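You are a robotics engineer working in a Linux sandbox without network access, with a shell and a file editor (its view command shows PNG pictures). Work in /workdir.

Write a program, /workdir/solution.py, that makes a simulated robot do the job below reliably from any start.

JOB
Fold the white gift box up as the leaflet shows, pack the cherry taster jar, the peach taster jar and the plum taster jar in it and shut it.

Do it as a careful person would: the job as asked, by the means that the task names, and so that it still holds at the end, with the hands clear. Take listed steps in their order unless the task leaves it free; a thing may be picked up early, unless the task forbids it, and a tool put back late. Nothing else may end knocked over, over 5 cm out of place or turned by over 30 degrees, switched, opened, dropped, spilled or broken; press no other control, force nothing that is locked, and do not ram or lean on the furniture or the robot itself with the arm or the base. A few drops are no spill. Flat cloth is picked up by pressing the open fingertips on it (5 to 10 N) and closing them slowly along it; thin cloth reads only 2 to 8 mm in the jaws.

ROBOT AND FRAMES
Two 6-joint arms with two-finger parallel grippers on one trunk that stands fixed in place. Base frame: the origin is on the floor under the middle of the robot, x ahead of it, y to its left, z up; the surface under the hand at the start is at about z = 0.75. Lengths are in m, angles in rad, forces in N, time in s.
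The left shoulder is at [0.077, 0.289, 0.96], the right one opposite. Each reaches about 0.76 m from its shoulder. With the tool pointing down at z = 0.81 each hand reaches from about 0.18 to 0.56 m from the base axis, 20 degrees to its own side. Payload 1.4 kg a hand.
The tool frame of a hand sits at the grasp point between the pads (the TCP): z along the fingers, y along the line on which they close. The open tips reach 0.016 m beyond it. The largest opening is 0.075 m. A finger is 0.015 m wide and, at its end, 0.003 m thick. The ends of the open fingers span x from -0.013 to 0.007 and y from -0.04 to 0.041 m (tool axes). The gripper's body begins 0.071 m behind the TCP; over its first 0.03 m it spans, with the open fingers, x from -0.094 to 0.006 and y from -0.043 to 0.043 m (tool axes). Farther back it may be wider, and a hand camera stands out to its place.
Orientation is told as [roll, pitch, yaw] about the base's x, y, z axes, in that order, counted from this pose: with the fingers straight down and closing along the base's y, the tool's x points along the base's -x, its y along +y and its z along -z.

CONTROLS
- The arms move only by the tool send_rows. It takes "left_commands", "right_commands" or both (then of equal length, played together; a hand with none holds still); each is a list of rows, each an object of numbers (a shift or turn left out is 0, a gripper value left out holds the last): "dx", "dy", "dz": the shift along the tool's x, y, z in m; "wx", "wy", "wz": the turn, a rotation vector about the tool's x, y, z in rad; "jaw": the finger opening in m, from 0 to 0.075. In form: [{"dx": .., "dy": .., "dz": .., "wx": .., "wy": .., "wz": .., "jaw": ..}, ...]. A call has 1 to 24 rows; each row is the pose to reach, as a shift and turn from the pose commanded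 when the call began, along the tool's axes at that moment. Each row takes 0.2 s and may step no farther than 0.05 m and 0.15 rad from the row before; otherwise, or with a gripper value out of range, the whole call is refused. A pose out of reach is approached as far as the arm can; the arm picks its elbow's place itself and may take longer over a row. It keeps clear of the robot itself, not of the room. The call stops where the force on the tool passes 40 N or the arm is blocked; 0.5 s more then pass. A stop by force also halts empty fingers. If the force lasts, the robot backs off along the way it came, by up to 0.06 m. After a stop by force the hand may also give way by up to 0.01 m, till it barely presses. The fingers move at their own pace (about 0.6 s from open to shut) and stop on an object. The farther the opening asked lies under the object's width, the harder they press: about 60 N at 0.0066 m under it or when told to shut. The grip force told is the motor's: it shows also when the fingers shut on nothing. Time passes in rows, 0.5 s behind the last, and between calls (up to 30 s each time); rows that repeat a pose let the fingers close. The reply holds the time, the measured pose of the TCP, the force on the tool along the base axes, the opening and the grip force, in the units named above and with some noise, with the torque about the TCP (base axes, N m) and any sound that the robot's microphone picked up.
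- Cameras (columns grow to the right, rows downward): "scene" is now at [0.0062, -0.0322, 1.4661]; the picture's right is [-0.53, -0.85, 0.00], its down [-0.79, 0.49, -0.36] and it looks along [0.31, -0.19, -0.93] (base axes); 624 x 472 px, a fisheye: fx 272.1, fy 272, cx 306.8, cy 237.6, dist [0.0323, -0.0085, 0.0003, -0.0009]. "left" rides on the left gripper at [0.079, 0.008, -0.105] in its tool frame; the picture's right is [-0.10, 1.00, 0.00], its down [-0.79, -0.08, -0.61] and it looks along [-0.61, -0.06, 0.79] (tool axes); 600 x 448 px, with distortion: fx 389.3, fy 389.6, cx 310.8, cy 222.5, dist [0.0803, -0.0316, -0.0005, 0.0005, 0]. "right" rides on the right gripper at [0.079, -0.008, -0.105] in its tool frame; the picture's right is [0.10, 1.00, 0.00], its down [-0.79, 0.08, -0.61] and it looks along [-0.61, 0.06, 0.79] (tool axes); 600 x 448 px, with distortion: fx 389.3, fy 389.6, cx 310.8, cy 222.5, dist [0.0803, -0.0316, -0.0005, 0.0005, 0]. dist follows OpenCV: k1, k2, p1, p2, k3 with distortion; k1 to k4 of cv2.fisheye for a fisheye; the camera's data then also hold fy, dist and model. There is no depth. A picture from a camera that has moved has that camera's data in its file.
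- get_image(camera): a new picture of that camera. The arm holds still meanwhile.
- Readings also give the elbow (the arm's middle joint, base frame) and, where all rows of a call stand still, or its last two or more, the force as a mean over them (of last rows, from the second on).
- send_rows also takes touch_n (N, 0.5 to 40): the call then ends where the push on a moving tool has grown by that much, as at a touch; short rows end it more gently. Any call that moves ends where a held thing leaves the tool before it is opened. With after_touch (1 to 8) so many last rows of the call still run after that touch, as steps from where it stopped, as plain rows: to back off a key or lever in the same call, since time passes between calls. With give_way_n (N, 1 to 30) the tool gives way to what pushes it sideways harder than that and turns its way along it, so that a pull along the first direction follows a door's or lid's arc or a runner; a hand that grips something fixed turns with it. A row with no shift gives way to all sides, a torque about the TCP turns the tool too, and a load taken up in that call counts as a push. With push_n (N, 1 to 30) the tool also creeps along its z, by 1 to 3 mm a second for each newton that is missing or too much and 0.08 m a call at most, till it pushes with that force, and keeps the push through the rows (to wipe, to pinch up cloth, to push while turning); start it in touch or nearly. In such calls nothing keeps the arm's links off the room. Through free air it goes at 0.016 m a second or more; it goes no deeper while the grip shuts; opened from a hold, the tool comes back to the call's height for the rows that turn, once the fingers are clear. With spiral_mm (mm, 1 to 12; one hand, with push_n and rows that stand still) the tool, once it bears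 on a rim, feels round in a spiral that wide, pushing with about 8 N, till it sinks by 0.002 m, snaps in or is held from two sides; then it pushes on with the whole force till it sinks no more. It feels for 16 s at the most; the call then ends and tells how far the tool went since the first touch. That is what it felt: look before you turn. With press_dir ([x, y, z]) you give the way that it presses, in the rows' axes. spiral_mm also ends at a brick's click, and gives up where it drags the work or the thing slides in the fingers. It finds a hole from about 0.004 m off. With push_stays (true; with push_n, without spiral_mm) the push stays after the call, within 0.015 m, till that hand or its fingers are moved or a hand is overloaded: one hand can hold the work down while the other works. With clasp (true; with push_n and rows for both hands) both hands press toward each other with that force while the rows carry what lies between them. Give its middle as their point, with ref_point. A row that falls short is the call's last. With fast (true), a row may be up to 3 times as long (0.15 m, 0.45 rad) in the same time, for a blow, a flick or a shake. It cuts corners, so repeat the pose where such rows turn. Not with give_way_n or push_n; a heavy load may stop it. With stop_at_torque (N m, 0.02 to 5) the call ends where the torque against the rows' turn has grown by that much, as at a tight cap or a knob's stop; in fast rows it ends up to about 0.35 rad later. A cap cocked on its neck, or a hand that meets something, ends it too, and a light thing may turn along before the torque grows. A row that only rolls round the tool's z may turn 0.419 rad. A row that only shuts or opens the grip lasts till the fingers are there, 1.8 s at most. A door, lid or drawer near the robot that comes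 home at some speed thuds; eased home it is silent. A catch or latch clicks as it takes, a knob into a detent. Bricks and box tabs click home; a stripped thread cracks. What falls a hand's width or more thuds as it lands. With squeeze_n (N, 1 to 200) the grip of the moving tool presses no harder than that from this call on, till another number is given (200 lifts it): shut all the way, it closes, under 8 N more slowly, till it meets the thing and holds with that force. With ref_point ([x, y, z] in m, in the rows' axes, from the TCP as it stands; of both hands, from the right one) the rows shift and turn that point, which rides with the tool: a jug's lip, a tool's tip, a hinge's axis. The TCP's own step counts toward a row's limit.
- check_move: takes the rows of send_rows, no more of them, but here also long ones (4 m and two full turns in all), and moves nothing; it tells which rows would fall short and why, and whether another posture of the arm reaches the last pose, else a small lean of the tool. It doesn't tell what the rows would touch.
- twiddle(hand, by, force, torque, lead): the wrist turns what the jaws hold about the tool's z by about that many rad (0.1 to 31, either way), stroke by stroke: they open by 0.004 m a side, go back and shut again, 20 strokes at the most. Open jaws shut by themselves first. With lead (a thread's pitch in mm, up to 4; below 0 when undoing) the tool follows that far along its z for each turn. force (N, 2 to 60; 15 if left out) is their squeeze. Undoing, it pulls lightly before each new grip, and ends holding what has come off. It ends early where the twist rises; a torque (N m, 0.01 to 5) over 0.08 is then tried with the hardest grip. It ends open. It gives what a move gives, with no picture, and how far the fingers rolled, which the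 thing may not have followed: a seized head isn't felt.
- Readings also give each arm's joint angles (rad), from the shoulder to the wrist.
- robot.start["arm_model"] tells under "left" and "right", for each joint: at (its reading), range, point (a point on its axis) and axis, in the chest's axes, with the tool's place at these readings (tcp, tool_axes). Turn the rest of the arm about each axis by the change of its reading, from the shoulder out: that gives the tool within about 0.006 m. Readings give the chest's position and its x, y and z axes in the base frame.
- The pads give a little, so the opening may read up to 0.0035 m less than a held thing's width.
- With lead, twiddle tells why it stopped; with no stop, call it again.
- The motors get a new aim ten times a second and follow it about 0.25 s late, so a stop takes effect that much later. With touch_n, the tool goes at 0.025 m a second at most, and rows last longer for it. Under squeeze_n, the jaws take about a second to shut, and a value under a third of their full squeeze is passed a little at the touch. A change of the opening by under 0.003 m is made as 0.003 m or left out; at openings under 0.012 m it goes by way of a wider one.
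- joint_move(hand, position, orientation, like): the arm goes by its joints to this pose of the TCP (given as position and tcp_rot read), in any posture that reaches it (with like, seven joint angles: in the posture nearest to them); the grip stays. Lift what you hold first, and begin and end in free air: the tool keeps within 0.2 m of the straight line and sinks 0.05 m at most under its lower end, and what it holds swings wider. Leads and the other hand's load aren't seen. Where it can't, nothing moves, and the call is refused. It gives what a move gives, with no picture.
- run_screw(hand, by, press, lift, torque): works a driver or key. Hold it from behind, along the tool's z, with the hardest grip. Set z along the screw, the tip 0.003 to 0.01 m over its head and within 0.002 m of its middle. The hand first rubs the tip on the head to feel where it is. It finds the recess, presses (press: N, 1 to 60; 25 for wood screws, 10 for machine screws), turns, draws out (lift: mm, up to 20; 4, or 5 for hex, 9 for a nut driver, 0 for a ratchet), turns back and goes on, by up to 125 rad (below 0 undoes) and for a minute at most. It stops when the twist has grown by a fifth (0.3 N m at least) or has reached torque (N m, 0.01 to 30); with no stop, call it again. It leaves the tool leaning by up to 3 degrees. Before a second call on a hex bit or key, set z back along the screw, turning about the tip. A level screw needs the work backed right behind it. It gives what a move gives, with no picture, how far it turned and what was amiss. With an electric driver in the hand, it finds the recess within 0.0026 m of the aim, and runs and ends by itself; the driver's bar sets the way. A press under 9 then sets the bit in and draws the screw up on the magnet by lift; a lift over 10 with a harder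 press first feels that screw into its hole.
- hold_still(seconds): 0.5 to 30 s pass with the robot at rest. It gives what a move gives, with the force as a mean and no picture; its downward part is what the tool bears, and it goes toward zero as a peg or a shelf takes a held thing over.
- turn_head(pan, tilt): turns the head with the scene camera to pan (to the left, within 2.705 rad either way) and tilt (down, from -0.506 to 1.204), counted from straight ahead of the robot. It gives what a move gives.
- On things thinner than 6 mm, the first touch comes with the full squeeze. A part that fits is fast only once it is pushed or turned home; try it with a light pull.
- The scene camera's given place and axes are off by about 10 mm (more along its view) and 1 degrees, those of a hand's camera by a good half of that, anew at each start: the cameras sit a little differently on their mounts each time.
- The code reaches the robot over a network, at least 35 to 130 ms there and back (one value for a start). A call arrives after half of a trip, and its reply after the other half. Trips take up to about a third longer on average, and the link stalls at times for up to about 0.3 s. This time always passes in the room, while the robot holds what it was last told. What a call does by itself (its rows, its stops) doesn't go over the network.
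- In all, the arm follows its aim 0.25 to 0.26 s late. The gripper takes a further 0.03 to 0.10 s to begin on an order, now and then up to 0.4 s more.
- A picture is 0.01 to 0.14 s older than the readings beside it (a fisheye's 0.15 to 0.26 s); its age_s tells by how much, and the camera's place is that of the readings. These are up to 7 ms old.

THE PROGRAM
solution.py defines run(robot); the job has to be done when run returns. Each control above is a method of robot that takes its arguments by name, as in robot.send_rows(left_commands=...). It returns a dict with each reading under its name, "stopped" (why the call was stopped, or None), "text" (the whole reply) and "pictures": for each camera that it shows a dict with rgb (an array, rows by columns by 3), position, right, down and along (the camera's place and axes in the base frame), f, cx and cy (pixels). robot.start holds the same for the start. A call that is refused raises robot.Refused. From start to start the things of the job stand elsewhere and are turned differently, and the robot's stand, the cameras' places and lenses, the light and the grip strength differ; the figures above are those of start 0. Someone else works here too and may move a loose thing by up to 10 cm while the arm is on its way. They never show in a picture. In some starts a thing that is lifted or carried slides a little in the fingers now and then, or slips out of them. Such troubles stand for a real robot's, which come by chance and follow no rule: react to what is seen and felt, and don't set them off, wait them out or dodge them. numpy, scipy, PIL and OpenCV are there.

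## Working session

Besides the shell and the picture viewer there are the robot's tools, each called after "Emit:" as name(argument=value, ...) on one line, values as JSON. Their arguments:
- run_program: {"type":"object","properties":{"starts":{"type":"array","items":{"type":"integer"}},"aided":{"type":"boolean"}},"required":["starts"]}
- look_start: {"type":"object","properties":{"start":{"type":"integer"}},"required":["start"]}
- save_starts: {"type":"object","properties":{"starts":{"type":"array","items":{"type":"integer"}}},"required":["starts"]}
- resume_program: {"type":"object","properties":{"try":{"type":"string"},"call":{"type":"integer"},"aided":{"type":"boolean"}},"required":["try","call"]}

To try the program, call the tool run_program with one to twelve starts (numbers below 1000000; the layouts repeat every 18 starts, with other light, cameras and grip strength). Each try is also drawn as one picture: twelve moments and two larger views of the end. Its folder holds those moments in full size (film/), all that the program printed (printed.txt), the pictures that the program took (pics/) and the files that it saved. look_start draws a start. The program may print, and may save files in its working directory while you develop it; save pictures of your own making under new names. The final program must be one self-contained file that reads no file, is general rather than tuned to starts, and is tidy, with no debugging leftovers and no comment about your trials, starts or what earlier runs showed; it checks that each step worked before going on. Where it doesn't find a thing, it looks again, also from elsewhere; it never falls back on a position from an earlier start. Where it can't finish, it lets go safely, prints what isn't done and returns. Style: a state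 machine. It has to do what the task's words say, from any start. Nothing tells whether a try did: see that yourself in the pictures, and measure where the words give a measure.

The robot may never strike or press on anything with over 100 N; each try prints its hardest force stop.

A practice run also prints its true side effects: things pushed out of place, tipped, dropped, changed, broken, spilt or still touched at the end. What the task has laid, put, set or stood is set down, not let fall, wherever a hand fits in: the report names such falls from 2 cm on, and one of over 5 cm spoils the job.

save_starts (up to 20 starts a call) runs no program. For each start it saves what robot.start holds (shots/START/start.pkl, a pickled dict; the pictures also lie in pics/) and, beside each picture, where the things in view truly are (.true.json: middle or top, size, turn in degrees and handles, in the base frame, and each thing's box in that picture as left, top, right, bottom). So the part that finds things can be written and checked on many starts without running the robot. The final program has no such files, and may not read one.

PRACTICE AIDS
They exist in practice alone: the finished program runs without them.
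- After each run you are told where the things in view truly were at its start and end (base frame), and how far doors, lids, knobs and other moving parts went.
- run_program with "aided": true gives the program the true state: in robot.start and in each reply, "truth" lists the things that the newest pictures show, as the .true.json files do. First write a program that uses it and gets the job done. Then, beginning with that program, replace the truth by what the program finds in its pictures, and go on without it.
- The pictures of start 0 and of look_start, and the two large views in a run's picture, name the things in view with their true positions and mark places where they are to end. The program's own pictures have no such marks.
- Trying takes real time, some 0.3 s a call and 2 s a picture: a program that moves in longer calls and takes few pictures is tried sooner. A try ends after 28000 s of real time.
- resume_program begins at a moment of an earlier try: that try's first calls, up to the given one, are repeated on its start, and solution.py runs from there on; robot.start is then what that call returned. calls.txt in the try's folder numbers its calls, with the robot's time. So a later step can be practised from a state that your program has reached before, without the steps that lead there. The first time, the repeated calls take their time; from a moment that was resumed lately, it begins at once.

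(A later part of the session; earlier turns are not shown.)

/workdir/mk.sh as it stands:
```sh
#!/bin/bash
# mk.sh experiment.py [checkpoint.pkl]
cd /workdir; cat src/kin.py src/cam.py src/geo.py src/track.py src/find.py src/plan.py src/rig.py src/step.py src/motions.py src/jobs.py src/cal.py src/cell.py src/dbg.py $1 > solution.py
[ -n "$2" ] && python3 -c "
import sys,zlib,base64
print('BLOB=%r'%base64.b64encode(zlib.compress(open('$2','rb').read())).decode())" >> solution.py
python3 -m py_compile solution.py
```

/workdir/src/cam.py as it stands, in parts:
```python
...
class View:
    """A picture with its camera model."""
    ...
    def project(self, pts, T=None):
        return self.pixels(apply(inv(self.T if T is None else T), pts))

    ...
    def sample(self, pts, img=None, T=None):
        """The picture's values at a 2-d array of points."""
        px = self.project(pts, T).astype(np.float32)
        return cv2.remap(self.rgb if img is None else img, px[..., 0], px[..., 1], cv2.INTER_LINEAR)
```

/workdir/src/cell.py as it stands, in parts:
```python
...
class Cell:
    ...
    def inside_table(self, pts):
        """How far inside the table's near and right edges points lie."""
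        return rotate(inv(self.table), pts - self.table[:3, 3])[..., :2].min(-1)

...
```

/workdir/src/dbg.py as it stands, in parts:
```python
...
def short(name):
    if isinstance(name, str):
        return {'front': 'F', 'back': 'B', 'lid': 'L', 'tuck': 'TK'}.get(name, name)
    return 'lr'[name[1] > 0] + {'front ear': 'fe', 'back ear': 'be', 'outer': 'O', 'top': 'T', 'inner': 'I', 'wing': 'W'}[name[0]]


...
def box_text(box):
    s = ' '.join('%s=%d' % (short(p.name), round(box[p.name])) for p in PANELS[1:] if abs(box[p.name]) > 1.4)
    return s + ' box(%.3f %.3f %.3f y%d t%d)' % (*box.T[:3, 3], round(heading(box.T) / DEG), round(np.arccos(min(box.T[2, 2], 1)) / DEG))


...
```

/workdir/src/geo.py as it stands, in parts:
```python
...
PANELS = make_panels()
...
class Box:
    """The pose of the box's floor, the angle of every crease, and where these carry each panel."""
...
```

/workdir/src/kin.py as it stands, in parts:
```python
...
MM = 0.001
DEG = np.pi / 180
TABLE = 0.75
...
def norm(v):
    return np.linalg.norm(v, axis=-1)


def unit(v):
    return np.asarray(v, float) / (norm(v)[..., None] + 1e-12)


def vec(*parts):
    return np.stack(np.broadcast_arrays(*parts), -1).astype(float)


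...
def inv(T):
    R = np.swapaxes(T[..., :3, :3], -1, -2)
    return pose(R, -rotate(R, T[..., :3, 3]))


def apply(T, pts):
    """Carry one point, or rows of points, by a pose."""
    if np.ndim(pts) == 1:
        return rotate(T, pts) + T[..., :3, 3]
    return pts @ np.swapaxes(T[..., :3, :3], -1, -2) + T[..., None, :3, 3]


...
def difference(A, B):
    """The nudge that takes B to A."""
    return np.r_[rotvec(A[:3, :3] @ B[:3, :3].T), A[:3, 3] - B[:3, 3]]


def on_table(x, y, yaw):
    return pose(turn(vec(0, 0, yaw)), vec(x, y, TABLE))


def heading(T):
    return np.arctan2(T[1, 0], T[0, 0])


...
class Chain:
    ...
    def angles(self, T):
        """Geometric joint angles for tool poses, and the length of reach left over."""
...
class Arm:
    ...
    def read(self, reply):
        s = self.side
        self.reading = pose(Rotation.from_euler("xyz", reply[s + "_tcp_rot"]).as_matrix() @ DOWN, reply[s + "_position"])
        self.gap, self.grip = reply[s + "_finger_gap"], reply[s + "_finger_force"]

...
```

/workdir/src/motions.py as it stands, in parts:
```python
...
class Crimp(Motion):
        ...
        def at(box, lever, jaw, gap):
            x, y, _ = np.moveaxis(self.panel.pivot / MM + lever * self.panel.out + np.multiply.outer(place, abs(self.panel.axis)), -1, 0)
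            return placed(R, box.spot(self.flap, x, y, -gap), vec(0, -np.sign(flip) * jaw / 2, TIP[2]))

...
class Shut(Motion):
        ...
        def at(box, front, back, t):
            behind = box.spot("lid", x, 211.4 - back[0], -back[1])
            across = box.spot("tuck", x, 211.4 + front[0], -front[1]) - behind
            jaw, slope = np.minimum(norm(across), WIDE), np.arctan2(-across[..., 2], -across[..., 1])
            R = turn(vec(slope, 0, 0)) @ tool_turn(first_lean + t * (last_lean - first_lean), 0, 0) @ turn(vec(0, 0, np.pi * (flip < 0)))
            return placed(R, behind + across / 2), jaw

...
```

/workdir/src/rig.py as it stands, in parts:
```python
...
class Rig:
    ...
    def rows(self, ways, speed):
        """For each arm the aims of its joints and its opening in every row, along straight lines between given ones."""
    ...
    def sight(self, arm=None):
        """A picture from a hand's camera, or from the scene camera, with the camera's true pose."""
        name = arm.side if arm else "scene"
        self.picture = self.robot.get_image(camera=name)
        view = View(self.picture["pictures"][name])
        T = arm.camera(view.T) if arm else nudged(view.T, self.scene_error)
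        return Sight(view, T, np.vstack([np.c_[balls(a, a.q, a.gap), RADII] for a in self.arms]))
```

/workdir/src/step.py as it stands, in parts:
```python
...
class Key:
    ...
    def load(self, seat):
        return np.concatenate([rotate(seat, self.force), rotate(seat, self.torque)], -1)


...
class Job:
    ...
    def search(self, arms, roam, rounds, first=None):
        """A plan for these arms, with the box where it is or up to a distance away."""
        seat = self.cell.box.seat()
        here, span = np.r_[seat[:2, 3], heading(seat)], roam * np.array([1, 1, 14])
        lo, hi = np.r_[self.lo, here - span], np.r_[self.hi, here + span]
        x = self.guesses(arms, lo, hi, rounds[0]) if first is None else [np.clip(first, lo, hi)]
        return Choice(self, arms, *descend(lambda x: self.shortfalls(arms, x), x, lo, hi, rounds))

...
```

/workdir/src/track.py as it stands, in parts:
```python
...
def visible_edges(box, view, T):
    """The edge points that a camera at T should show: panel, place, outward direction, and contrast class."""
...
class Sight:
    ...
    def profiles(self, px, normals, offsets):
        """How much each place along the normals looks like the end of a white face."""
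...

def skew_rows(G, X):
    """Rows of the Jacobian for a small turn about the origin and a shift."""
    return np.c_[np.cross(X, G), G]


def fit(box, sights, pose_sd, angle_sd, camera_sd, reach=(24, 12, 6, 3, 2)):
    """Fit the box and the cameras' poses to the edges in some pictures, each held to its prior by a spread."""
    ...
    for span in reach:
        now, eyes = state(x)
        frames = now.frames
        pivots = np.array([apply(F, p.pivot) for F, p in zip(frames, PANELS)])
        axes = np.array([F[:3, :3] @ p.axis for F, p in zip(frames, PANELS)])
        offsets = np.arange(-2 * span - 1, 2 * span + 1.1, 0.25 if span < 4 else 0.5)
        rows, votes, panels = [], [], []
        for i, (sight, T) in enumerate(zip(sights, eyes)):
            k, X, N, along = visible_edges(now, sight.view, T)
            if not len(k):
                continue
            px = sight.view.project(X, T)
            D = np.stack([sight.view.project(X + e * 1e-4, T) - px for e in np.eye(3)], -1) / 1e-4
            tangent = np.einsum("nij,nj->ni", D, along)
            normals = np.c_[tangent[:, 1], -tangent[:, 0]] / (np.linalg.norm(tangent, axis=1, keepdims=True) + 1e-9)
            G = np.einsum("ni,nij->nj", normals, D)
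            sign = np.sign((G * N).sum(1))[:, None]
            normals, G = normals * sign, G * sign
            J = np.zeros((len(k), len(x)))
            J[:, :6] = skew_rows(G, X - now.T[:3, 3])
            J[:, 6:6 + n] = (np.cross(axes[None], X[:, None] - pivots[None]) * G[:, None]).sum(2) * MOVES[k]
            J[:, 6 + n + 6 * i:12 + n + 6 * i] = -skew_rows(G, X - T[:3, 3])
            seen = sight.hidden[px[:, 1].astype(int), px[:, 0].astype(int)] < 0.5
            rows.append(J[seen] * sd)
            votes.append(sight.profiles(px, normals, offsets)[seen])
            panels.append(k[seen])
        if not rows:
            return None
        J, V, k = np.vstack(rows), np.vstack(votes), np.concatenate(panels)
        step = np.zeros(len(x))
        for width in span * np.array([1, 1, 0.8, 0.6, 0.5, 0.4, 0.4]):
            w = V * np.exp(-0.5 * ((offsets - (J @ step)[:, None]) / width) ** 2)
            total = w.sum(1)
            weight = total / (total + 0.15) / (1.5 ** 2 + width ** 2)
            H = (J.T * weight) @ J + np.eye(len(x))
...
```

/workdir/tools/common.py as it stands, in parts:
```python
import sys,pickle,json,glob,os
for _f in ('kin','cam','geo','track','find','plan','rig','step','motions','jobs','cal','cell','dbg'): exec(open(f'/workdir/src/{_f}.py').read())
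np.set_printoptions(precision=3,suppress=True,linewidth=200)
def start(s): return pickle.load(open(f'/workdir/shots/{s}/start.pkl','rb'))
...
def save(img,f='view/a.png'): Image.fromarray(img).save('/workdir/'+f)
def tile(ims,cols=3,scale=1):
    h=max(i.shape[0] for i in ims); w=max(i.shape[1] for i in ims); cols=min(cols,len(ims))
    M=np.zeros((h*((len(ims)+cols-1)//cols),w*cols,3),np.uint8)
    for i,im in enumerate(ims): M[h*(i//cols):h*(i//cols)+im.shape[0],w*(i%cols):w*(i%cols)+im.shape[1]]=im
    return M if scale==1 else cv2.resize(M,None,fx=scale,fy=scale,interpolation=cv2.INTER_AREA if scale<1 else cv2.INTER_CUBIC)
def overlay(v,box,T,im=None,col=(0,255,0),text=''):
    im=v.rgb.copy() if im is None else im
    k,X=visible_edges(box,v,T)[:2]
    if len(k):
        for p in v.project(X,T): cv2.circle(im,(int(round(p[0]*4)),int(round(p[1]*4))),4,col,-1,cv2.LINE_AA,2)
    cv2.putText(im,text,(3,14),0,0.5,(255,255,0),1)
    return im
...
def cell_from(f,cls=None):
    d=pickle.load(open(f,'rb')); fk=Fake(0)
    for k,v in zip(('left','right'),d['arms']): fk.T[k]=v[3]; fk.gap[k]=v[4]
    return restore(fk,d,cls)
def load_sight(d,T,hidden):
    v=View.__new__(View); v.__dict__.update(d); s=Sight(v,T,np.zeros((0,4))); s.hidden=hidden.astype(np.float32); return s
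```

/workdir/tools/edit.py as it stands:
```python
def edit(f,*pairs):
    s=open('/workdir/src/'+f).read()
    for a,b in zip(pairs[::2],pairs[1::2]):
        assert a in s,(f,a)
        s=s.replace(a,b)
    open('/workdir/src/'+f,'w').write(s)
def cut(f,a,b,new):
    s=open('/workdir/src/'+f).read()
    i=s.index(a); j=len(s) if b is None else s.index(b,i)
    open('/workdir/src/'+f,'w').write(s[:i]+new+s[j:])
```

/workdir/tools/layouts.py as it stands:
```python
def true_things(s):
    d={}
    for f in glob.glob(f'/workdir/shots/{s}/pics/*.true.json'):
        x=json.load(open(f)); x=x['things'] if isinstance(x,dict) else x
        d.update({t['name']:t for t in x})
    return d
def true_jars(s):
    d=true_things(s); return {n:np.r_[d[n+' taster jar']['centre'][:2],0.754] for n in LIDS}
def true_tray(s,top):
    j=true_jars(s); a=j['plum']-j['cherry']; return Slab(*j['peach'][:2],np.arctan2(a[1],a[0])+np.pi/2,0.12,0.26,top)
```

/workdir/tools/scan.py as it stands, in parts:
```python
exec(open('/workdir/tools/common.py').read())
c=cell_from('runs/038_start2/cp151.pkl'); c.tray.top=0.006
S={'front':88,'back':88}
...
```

View /workdir/view/a.png

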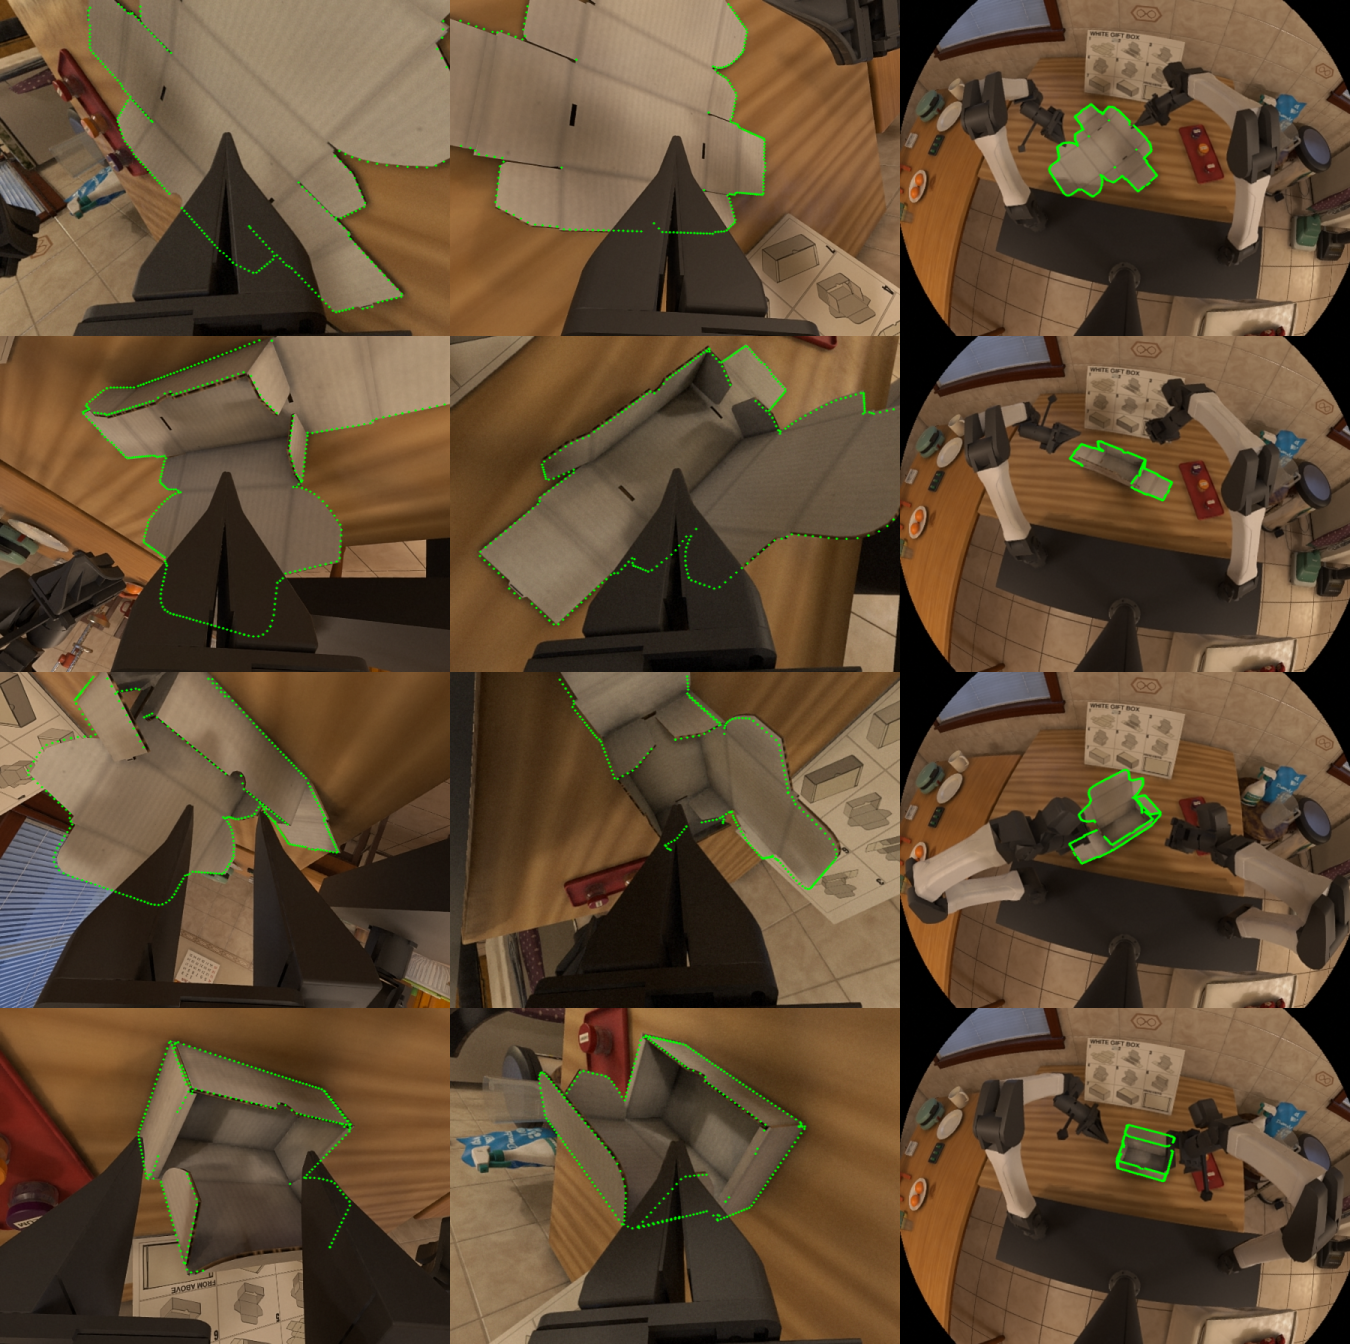

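```bash
cd /workdir; ls shots | tr '\n' ' '; cat > /tmp/v.py <<'E'
exec(open('/workdir/tools/common.py').read()); exec(open('/workdir/tools/layouts.py').read())
ims=[]
for s in range(18):
    st=start(s); t=true_things(s)['white gift box']; b=Box(on_table(*t['centre'][:2],t['yaw']*DEG))
    out=[]
    for cam in ('scene','left'):
        v=View(st['pictures'][cam]); L=np.log(cv2.GaussianBlur(v.rgb.astype(np.float32),(0,0),1.2)+6); ch=L[...,0]-L[...,2]
        g=vec(np.linspace(-.08,.08,9)[:,None],np.linspace(-.09,.2,9),0); card=v.sample(apply(b.T,g.reshape(-1,3)).reshape(9,9,3),ch)
        g=vec(np.linspace(.28,.6,19)[:,None],np.linspace(-.35,.45,19),TABLE); tab=v.sample(g,ch); tab=tab[tab!=0]
        out.append('%s card %s table %s'%(cam,np.percentile(card[card!=0],[25,50,75]).round(2) if (card!=0).any() else '',np.percentile(tab,[50,75,90]).round(2)))
        if cam=='scene': ims.append(v.rgb[60:400,100:520])
    print(s,*out)
save(tile(ims,6,0.55))
E
python3 /tmp/v.py
```

```text
0 1 10 11 12 13 14 15 16 17 2 3 4 5 6 7 8 9 0 scene card [0.26 0.29 0.32] table [0.61 0.93 1.03] left card [0.24 0.26 0.27] table [0.31 0.81 1.04]
1 scene card [0.24 0.27 0.34] table [0.45 0.96 1.05] left card [0.24 0.26 0.31] table [0.31 0.52 0.99]
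2 scene card [0.35 0.36 0.4 ] table [0.91 1.   1.13] left card [0.33 0.34 0.38] table [0.4  0.91 0.99]
3 scene card [0.36 0.39 0.42] table [0.63 1.03 1.26] left card [0.36 0.41 0.43] table [0.45 0.96 1.14]
4 scene card [0.27 0.31 0.41] table [0.58 0.96 1.08] left card [0.31 0.34 0.46] table [0.54 1.   1.09]
5 scene card [0.15 0.17 0.22] table [0.79 0.92 1.08] left card [0.21 0.23 0.26] table [0.37 0.87 1.  ]
6 scene card [0.28 0.39 0.49] table [0.55 1.   1.14] left card [0.25 0.31 0.37] table [0.46 0.94 1.06]
7 scene card [0.32 0.37 0.4 ] table [0.65 0.95 1.11] left card [0.26 0.28 0.31] table [0.41 0.69 0.93]
8 scene card [0.26 0.27 0.29] table [0.47 0.86 0.98] left card [0.32 0.35 0.39] table [0.45 0.89 1.01]
9 scene card [0.33 0.35 0.4 ] table [0.56 0.91 1.03] left card [0.3  0.35 0.37] table [0.38 0.78 0.95]
10 scene card [0.27 0.29 0.31] table [0.83 1.04 1.19] left card [0.04 0.06 0.11] table [0.19 0.68 0.9 ]
11 scene card [0.31 0.33 0.35] table [0.66 0.89 0.98] left card [0.35 0.37 0.4 ] table [0.53 0.98 1.21]
12 scene card [0.19 0.26 0.33] table [0.47 0.92 1.05] left card [0.19 0.25 0.29] table [0.31 0.62 0.98]
13 scene card [0.37 0.4  0.44] table [0.7  1.08 1.18] left card [0.22 0.24 0.28] table [0.42 0.92 0.99]
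14 scene card [0.22 0.27 0.34] table [0.45 0.98 1.09] left card [0.25 0.28 0.33] table [0.39 0.91 1.09]
15 scene card [0.34 0.36 0.42] table [0.82 0.94 1.14] left card [0.35 0.36 0.38] table [0.4  0.82 0.99]
16 scene card [0.03 0.05 0.07] table [0.67 0.93 1.01] left card [0.03 0.05 0.08] table [0.19 0.75 0.91]
17 scene card [0.24 0.27 0.4 ] table [0.46 0.96 1.08] left card [0.2  0.26 0.34] table [0.39 0.79 1.04]
```

View /workdir/view/a.png

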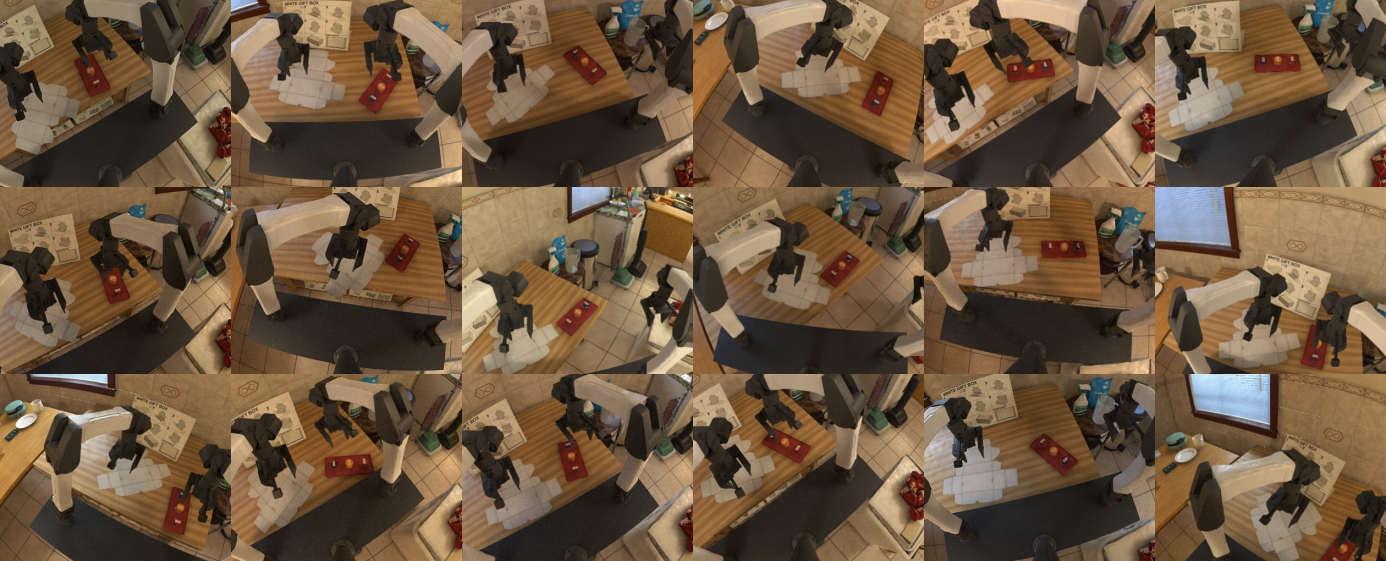

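```bash
cd /workdir; python3 - <<'E'
exec(open('tools/edit.py').read())
edit('track.py','''def skew_rows(G, X):''','''def edge_rows(box, sight, T):
    """The edge points that a picture should show: panel, place, pixel, outward normal there, and its slope in space."""
    k, X, N, along = visible_edges(box, sight.view, T)
    px = sight.view.project(X, T)
    seen = sight.hidden[px[:, 1].astype(int), px[:, 0].astype(int)] < 0.5
    k, X, N, along, px = k[seen], X[seen], N[seen], along[seen], px[seen]
    D = np.moveaxis(sight.view.project(X + 1e-4 * np.eye(3)[:, None], T) - px, 0, -1) / 1e-4
    normals = unit(np.einsum("nij,nj->ni", D, along)[:, ::-1] * [1, -1])
    G = np.einsum("ni,nij->nj", normals, D)
    sign = np.sign((G * N).sum(1))[:, None]
    return k, X, px, normals * sign, G * sign


def edge_matches(box, sight):
    """For each edge point that a picture should show, how well it does."""
    px, normals = edge_rows(box, sight, sight.T)[2:4]
    offsets = np.arange(-6, 6.1)
    return (sight.profiles(px, normals, offsets) * np.exp(-0.5 * (offsets / 3) ** 2)).max(1) if len(px) else np.zeros(0)


def skew_rows(G, X):''')
cut('track.py','''            k, X, N, along = visible_edges(now, sight.view, T)''','''            J = np.zeros((len(k), len(x)))''','''            k, X, px, normals, G = edge_rows(now, sight, T)
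            if not len(k):
                continue
''')
cut('track.py','''            seen = sight.hidden[px[:, 1].astype(int), px[:, 0].astype(int)] < 0.5
            rows.append''','''        if not rows:''','''            rows.append(J * sd)
            votes.append(sight.profiles(px, normals, offsets))
            panels.append(k)
''')
E
cat > src/look.py <<'E'


# ---------------------------------------------------------------- finding the box's state anew

CORNER_CUTS = np.cumsum([len(p.outline) for p in PANELS])[:-1]


class Shape:
    """Where a picture speaks for the card (grey, in front of the bare table) and against it (wood), at a third of its size."""

    def __init__(self, sight, bare):
        self.sight, size = sight, tuple(sight.view.size // 3)
        small = lambda img: cv2.resize(img[:3 * size[1], :3 * size[0]].astype(np.float32), size, interpolation=cv2.INTER_AREA)
        red, _, blue = np.moveaxis(np.log(small(sight.view.rgb) + 6), -1, 0)
        rays = sight.view.rays(3 * np.moveaxis(np.mgrid[:size[1], :size[0]][::-1], 0, -1) + 1) @ sight.T[:3, :3].T
        ground = sight.T[:3, 3] + rays * ((sight.T[2, 3] - TABLE) / np.maximum(-rays[:, 2:], 1e-3))
        clear, tabletop, warmth = small(sight.hidden) < 0.3, bare(ground).reshape(red.shape), red - blue
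        wood = np.median(np.r_[warmth[clear & tabletop & (warmth > 0.7)], 0.95])
        grey = np.clip((wood - 0.28 - warmth) / 0.14, -1, 1)
        self.votes = np.where(grey > 0, grey * tabletop, grey) * clear * np.float32(3 if sight.view.fisheye else 1)

    def cover(self, corners):
        """The votes within the panels that have these corners."""
        px = np.clip((self.sight.view.project(corners, self.sight.T) - 1) / 3, -600, 600)
        mask = np.zeros(self.votes.shape, np.uint8)
        for outline in np.split((16 * px).astype(np.int32), CORNER_CUTS):
            cv2.fillPoly(mask, [outline], 1, shift=4)
        return float(np.vdot(self.votes, mask.astype(np.float32))) / 8


class Search:
    """Explains some pictures by the box's seat, its angles and the panel that it lies on, starting from what is expected."""

    def __init__(self, shapes, expected, spread, lying):
        self.shapes, self.expected, self.spread, self.lying = shapes, expected.angles, spread, lying
        seat = expected.seat()
        self.place, self.angles = np.r_[seat[:2, 3], heading(seat)], expected.angles.copy()

    def box(self, angles=None):
        flat = Box(np.eye(4), self.angles if angles is None else angles).flat(self.lying)
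        return flat.at(on_table(*self.place) @ flat.T)

    def score(self, angles, edges=True):
        box = self.box(angles)
        corners = np.vstack(box.corners())
        total = sum(shape.cover(corners) for shape in self.shapes) - 1.5 * (((angles - self.expected) / self.spread) ** 2).sum()
        return total + sum((edge_matches(box, shape.sight) - 0.3).sum() for shape in self.shapes * edges)

    def slide(self, steps, starts=np.zeros((1, 3))):
        """Climb to the seat where the outlines fit best, from the best of some shifts."""
        corners = apply(inv(on_table(*self.place)), np.vstack(self.box().corners()))
        cover = lambda place: sum(shape.cover(apply(on_table(*place), corners)) for shape in self.shapes)
        self.place = max(self.place + starts, key=cover)
        moves = np.vstack([np.zeros(3), np.diag([1, 1, 8]), -np.diag([1, 1, 8])])
        for step in steps:
            for _ in range(8):
                best = np.argmax([cover(self.place + step * move) for move in moves])
                if best == 0:
                    break
                self.place = self.place + step * moves[best]

    def choose(self, candidates, edges=True):
        self.angles = max(candidates, key=lambda angles: self.score(angles, edges))

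    def swing(self, k, span, step, edges=True):
        """Try a crease at many angles."""
        tries = self.angles[k] + np.arange(-int(span / step), int(span / step) + 1) * step
        candidates = np.tile(self.angles, (len(tries), 1))
        candidates[:, k] = tries
        self.choose([self.angles, *candidates[(tries > -30 * DEG) & (tries < 125 * DEG)]], edges)

    def run(self, others, starts):
        loose = np.flatnonzero(self.spread > 4 * DEG)
        self.slide(np.array([24, 12, 6]) * MM, starts)
        self.choose([self.angles] + [box.angles for box in others], False)
        for k in loose:
            self.swing(k, 2.5 * self.spread[k], 5 * DEG, False)
        self.slide(np.array([8, 4, 2, 1]) * MM)
        self.choose([self.angles] + [np.where(self.spread > 20 * DEG, box.angles, self.angles) for box in others])
        for k in loose:
            self.swing(k, 2.5 * self.spread[k], 5 * DEG)
        return self.score(self.angles)


def locate(sights, bare, expected, spread, others=(), anywhere=False):
    """The box as some pictures show it; its angles may be off the expected ones by their spreads, or like those of other states."""
    shapes = [Shape(sight, bare) for sight in sights]
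    grid = np.mgrid[-0.15:0.151:0.05, -0.15:0.151:0.05, -3:3.1:0.3] if anywhere else np.mgrid[-1:2, -1:2, -2:3] * [[[[0.06]]], [[[0.06]]], [[[0.3]]]]
    searches = [Search(shapes, expected, spread, lying) for lying in ("floor", "back")[:1 + (2 < expected["back"] < 60)]]
    best = max(searches, key=lambda search: search.run([expected, *others], grid.reshape(3, -1).T))
    return fit(best.box(), sights, [0.02, 0.02, 0.02, 0.005, 0.005, 0.002], np.minimum(spread, 4 * DEG),
               [np.repeat([0.004, 0.001], 3)] * len(sights), (8, 5, 3, 2))
E
sed -i 's#src/find.py#src/look.py src/find.py#' mk.sh; sed -i "s/'track','find'/'track','look','find'/" tools/common.py
cat > /tmp/v.py <<'E'
exec(open('/workdir/tools/common.py').read())
c=cell_from('runs/038_start2/cp151.pkl')
bare=lambda p:(c.inside_table(p)>0.01)&(apply(inv(c.leaflet.seat),p)[:,0]<-c.leaflet.half[0]-0.01)&(norm(p[:,:2])<0.9)
ims=[]
for f in ('038_start2/look126','047_start2/look235','047_start2/look382','070_start2/look584','070_start2/look604'):
    d=pickle.load(open(f'runs/{f}.pkl','rb')); b=Box(*d['fit'])
    for s in d['sights']:
        s=load_sight(*s); t=time.time(); sh=Shape(s,bare); t1=time.time(); cv=sh.cover(np.vstack(b.corners())); t2=time.time(); m=edge_matches(b,s); print('%.3f %.4f %.4f'%(t1-t,t2-t1,time.time()-t2),cv,np.maximum(sh.votes,0).sum()/8,len(m),m.mean())
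        im=np.repeat((127+120*np.clip(sh.votes,-1,1)).astype(np.uint8)[...,None],3,2); im=cv2.resize(im,None,fx=3,fy=3,interpolation=cv2.INTER_NEAREST)
        im=overlay(s.view,b,s.T,im); ims.append(im[:448,:600])
save(tile(ims,3,0.5))
E
OMP_NUM_THREADS=1 python3 /tmp/v.py
```

```text
0.016 0.0015 0.0062 1536.8077392578125 1572.7534 158 0.8073475707553519
0.016 0.0005 0.0050 1333.25390625 1348.5455 165 0.9180755364598995
0.014 0.0008 0.0049 431.2222900390625 465.73715 314 0.9668971080174625
0.015 0.0009 0.0056 937.1970825195312 979.5435 272 0.7280112947999169
0.014 0.0009 0.0058 1186.020751953125 1250.7755 226 0.7366659074538959
0.015 0.0008 0.0055 176.13314819335938 203.82536 219 0.9190633017450269
0.018 0.0009 0.0054 587.375732421875 604.81537 253 0.5786846983858296
0.015 0.0008 0.0052 485.103271484375 533.8239 204 0.3686760046108186
0.015 0.0008 0.0057 280.60015869140625 305.73938 301 0.8914960681522506
0.013 0.0009 0.0054 585.7000732421875 655.3971 205 0.8552095540461864
0.015 0.0010 0.0054 556.2444458007812 585.7065 250 0.8262657480944926
0.016 0.0009 0.0057 126.29724884033203 153.69263 215 0.8126801949529588
0.015 0.0009 0.0042 324.64263916015625 373.81238 126 0.596698686806579
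0.015 0.0008 0.0049 512.3427734375 578.3469 251 0.7609588541408722
0.016 0.0008 0.0047 57.59738540649414 70.26477 93 0.842723641139719
```

View /workdir/view/a.png

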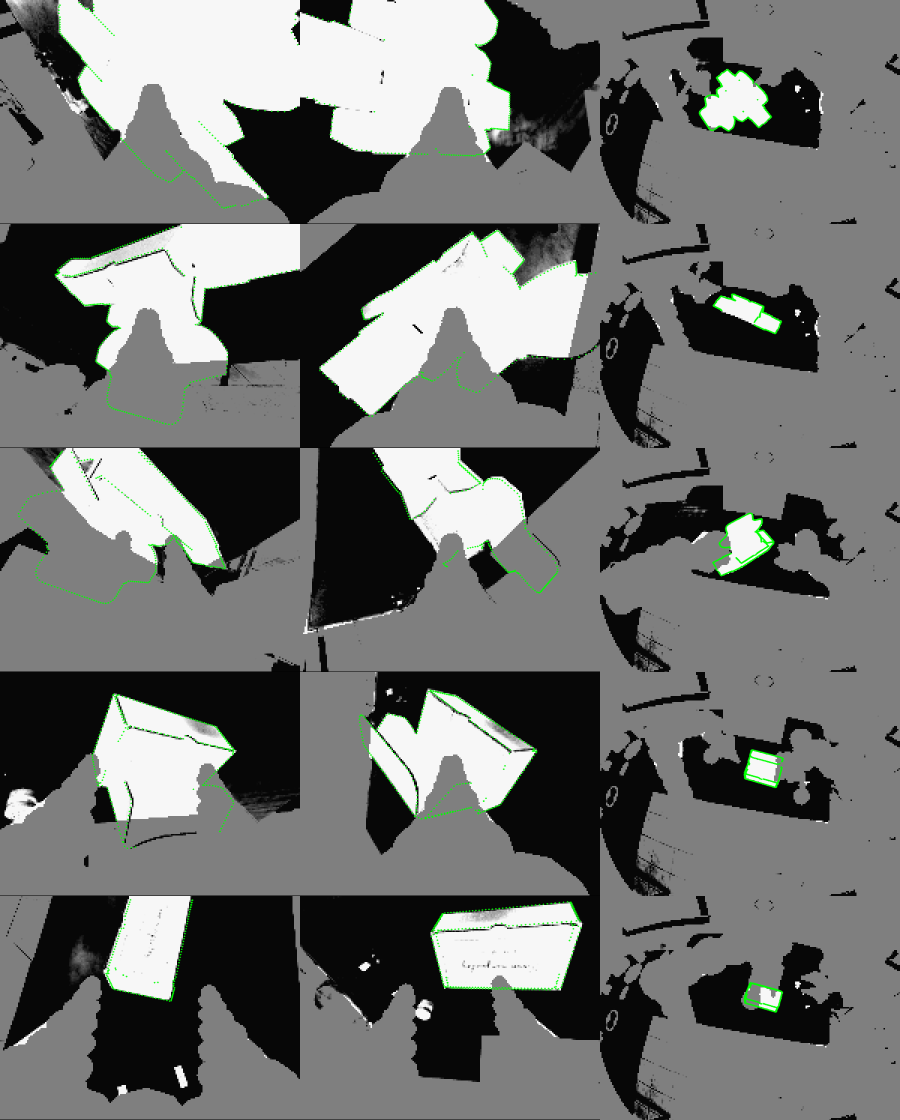

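```bash
cd /workdir; cat > tools/looktest.py <<'E'
exec(open('/workdir/tools/common.py').read())
c=cell_from('runs/038_start2/cp151.pkl')
bare=lambda p:(c.inside_table(p)>0.01)&(apply(inv(c.leaflet.seat),p)[:,0]<-c.leaflet.half[0]-0.01)&(norm(p[:,:2])<0.9)
files=sorted(glob.glob('runs/*/look*.pkl')); files=[f for f in files if int(f[5:8])>=36]
part,parts=int(sys.argv[1]),int(sys.argv[2]); rs=np.random.default_rng(part)
for f in files[part::parts]:
    d=pickle.load(open(f,'rb')); true=Box(*d['guess']); good=Box(*d['fit']); sights=[load_sight(*s) for s in d['sights']]
    spread=np.where(abs(true.angles)>3*DEG,8,2.5)*DEG; ang=true.angles+np.where(spread>4*DEG,rs.normal(size=17)*6*DEG,0); ang[0]=0; spread[0]=1e-4
    ks=[k for k in range(1,17) if abs(true.angles[k])>15*DEG and PANELS[k].name[0] not in ('top','inner')] or [1]
    k=rs.choice(ks); ang[k]=np.clip(true.angles[k]+rs.uniform(-60,40)*DEG,0,100*DEG); spread[k]=40*DEG
    seat=true.seat(); a=rs.uniform(0,7); far=rs.random()<0.5
    seat=on_table(*seat[:2,3]+(0.1 if far else 0.01)*np.array([np.cos(a),np.sin(a)]),heading(seat)+rs.uniform(-1,1)*(0.6 if far else 0.1))
    t=time.time(); r=locate(sights,bare,Box(seat,ang),spread); t=time.time()-t
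    e=difference(r.box.T,good.T); da=(r.box.angles-true.angles)/DEG
    print(f[5:8],f.split('look')[1][:-4],'%s %d->%d'%(short(PANELS[k].name),ang[k]/DEG,true.angles[k]/DEG),'%.1fs sh %.2f'%(t,r.share),'pos %.1f rot %.1f'%(norm(e[3:])*1000,norm(e[:3])/DEG),' '.join('%s %d/%d(n%d)'%(short(PANELS[i].name),r.box.angles[i]/DEG,true.angles[i]/DEG,r.found[i]) for i in range(1,17) if abs(da[i])>4),flush=True)
E
export OMP_NUM_THREADS=1; (python3 tools/looktest.py 0 4 > /tmp/l0 & python3 tools/looktest.py 1 4 > /tmp/l1; wait); cat /tmp/l0 /tmp/l1 | sort
```

```text
036 101 F 0->0 2.0s sh 0.97 pos 0.7 rot 0.5 
036 114 F 0->0 2.1s sh 0.94 pos 0.8 rot 0.2 
037 128 F 64->31 2.1s sh 0.93 pos 0.5 rot 0.6 
037 139 F 0->23 2.1s sh 0.93 pos 0.8 rot 0.4 
038 137 F 0->23 1.9s sh 0.97 pos 0.3 rot 0.2 
038 151 B 0->47 1.1s sh 0.94 pos 0.4 rot 0.0 
038 188 F 42->23 1.5s sh 0.86 pos 0.3 rot 0.0 
038 201 F 98->81 1.6s sh 0.90 pos 0.2 rot 0.1 
039 231 B 45->79 2.3s sh 0.87 pos 0.2 rot 0.1 
039 246 F 44->23 1.3s sh 0.89 pos 0.2 rot 0.1 
041 214 F 100->81 3.2s sh 0.90 pos 0.3 rot 0.0 
041 228 B 47->70 3.2s sh 0.86 pos 0.2 rot 0.0 
041 270 B 83->61 1.9s sh 0.89 pos 0.3 rot 0.0 
041 283 lbe 100->89 3.7s sh 0.92 pos 0.2 rot 0.0 
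042 331 lfe 84->93 4.8s sh 0.84 pos 0.5 rot 0.1 
042 355 rfe 100->87 5.2s sh 0.86 pos 0.6 rot 0.1 rfe 70/87(n4)
044 162 B 6->47 1.5s sh 0.90 pos 0.1 rot 0.1 
044 177 F 39->23 1.7s sh 0.83 pos 0.3 rot 0.2 
045 177 B 0->46 1.4s sh 0.96 pos 0.1 rot 0.0 
045 191 B 64->71 1.5s sh 0.28 pos 50.7 rot 18.6 F 76/65(n0) B 66/71(n36) rfe 0/-14(n0) lfe -18/-14(n0) lW -34/-20(n4)
047 165 B 43->45 2.9s sh 0.93 pos 0.2 rot 0.0 
047 177 F 92->85 2.9s sh 0.94 pos 0.3 rot 0.0 
047 218 F 34->85 1.7s sh 0.81 pos 0.4 rot 0.1 
047 235 lbe 33->85 1.9s sh 0.87 pos 0.2 rot 0.0 
047 275 lbe 100->84 2.0s sh 0.88 pos 0.5 rot 0.1 
047 290 F 73->86 1.8s sh 0.85 pos 0.3 rot 0.1 
047 327 rfe 100->88 2.2s sh 0.82 pos 0.4 rot 0.0 
047 339 F 81->86 2.4s sh 0.87 pos 0.3 rot 0.0 
048 350 lbe 33->84 1.7s sh 0.91 pos 0.5 rot 0.2 
048 362 F 63->86 2.4s sh 0.83 pos 0.4 rot 0.1 rbe 96/92(n11) rW 4/0(n45)
053 407 lfe 34->87 2.9s sh 0.87 pos 0.7 rot 0.3 lfe 3/87(n18)
053 417 F 78->86 2.6s sh 0.83 pos 1.4 rot 0.8 F 137/86(n102)
054 373 rO 0->21 1.6s sh 0.92 pos 0.2 rot 0.1 rfe 82/88(n6)
054 400 rbe 71->87 2.6s sh 0.85 pos 0.3 rot 0.0 
055 386 lfe 95->87 2.5s sh 0.88 pos 0.1 rot 0.0 rfe 80/88(n1)
055 411 B 49->84 4.8s sh 0.84 pos 0.9 rot 0.2 rfe 99/86(n4)
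058 417 lbe 100->84 2.4s sh 0.85 pos 0.8 rot 0.1 rfe 81/89(n3) rbe 81/89(n3) rI 89/94(n1) lbe 113/84(n12)
058 448 B 100->90 3.1s sh 0.82 pos 0.0 rot 0.0 rbe 82/89(n4) rT 69/85(n39) lbe 78/89(n12)
060 502 rbe 100->89 3.1s sh 0.80 pos 0.6 rot 0.2 rfe 100/89(n0) rbe 102/89(n15) rT 91/85(n11) lT 77/83(n22) lI 102/95(n2)
060 514 rbe 71->89 3.4s sh 0.70 pos 0.3 rot 0.1 rfe 83/89(n8) rbe 109/89(n4) rI 100/94(n32) lfe 84/89(n0) lbe 83/89(n0)
062 546 rO 85->89 3.9s sh 0.75 pos 0.2 rot 0.1 rT 93/85(n18) lT 96/84(n5)
063 562 rbe 100->89 4.3s sh 0.75 pos 0.3 rot 0.1 rfe 81/89(n8) rbe 81/89(n13) rT 99/85(n18) rI 87/94(n21) lfe 81/89(n0) lbe 75/89(n0) lT 94/84(n14)
064 517 lfe 69->89 3.8s sh 0.78 pos 0.3 rot 0.1 rfe 81/89(n4) rT 80/85(n33) rI 98/94(n1) lbe 80/89(n3) lT 90/83(n25)
064 529 B 100->90 3.8s sh 0.76 pos 0.2 rot 0.1 rfe 81/89(n4) rbe 97/89(n3) rI 88/93(n1) lfe 94/89(n1) lT 79/83(n36)
066 578 lW 15->67 3.9s sh 0.77 pos 0.2 rot 0.1 rfe 82/89(n3) rbe 82/89(n3) rT 83/87(n29) rI 104/91(n18) lfe 82/89(n9) lbe 85/89(n0) lT 75/85(n9)
066 600 F 100->90 3.9s sh 0.83 pos 0.2 rot 0.1 rbe 77/89(n0) rI 97/91(n6) lbe 98/89(n2) lT 94/87(n17)
067 614 rW 36->82 4.1s sh 0.69 pos 0.3 rot 0.1 rfe 93/89(n1) rbe 72/89(n3) rI 76/86(n0) lbe 106/89(n0) lI 90/84(n15)
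068 634 lO 70->89 3.3s sh 0.63 pos 11.0 rot 1.1 B 95/90(n0) L -1/8(n13) rfe 94/89(n1) rbe 85/89(n1) rW 99/82(n3) rT 80/92(n14) rI 74/86(n1) lfe 96/89(n0) lbe 84/89(n1) lO 95/89(n32) lI 76/84(n0)
069 669 rO 44->89 4.1s sh 0.61 pos 3.3 rot 1.5 F 69/90(n0) rbe 102/89(n11) rT 100/93(n9) lfe 82/89(n10) lT 108/94(n17) lI 78/85(n11)
069 687 rfe 100->89 3.8s sh 0.75 pos 0.7 rot 0.2 rfe 96/89(n1) rbe 111/89(n3) rW 81/95(n0) rO 103/89(n23) rT 102/93(n0) rI 80/85(n0) lfe 109/89(n2) lbe 102/89(n0) lT 105/94(n14)
070 584 lW 44->87 4.1s sh 0.81 pos 0.4 rot 0.2 rfe 83/89(n4) rT 105/94(n18) rI 72/84(n0) lT 94/84(n23)
070 604 lbe 36->89 3.6s sh 0.79 pos 0.8 rot 0.3 L 101/91(n41) TK 94/88(n0) rfe 82/89(n3) rT 108/94(n43) rI 77/84(n17) lbe 73/89(n6) lW 82/89(n0) lT 90/84(n27) lI 86/94(n1)
071 509 rO 37->89 3.1s sh 0.74 pos 0.3 rot 0.1 rfe 84/89(n0) rbe 99/89(n2) lfe 97/89(n0) lT 93/83(n22) lI 90/95(n0)
071 529 rfe 100->89 3.0s sh 0.74 pos 0.2 rot 0.1 rfe 110/89(n1) rT 91/85(n12) lfe 83/89(n4) lT 94/83(n30) lI 91/95(n4)
```

```bash
cd /workdir; cat > /tmp/v.py <<'E'
exec(open('/workdir/tools/common.py').read())
ims=[]
for f in ('053_start2/look407','053_start2/look417','045_start2/look191','068_start2/look634'):
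    d=pickle.load(open(f'runs/{f}.pkl','rb')); b=Box(*d['fit']); print(box_text(b))
    for s in d['sights']:
        s=load_sight(*s); im=overlay(s.view,b,s.T); ims.append(im[:448,:600])
save(tile(ims,3,0.66))
E
python3 /tmp/v.py
```

```text
F=87 B=81 rfe=89 rbe=89 rO=52 rT=42 rI=65 lfe=87 lbe=85 lO=21 box(0.373 -0.008 0.750 y-62 t0)
F=87 B=81 rfe=89 rbe=89 rO=50 rT=43 rI=66 lfe=87 lbe=85 lO=21 box(0.373 -0.010 0.750 y-62 t0)
F=66 B=71 rfe=-14 lfe=-14 lW=-20 lT=-1 box(0.272 0.016 0.767 y-58 t18)
F=90 B=90 L=9 TK=95 rfe=89 rbe=90 rW=83 rO=89 rT=93 rI=87 lfe=90 lbe=90 lW=77 lO=90 lT=95 lI=84 box(0.322 0.032 0.750 y-36 t1)
```

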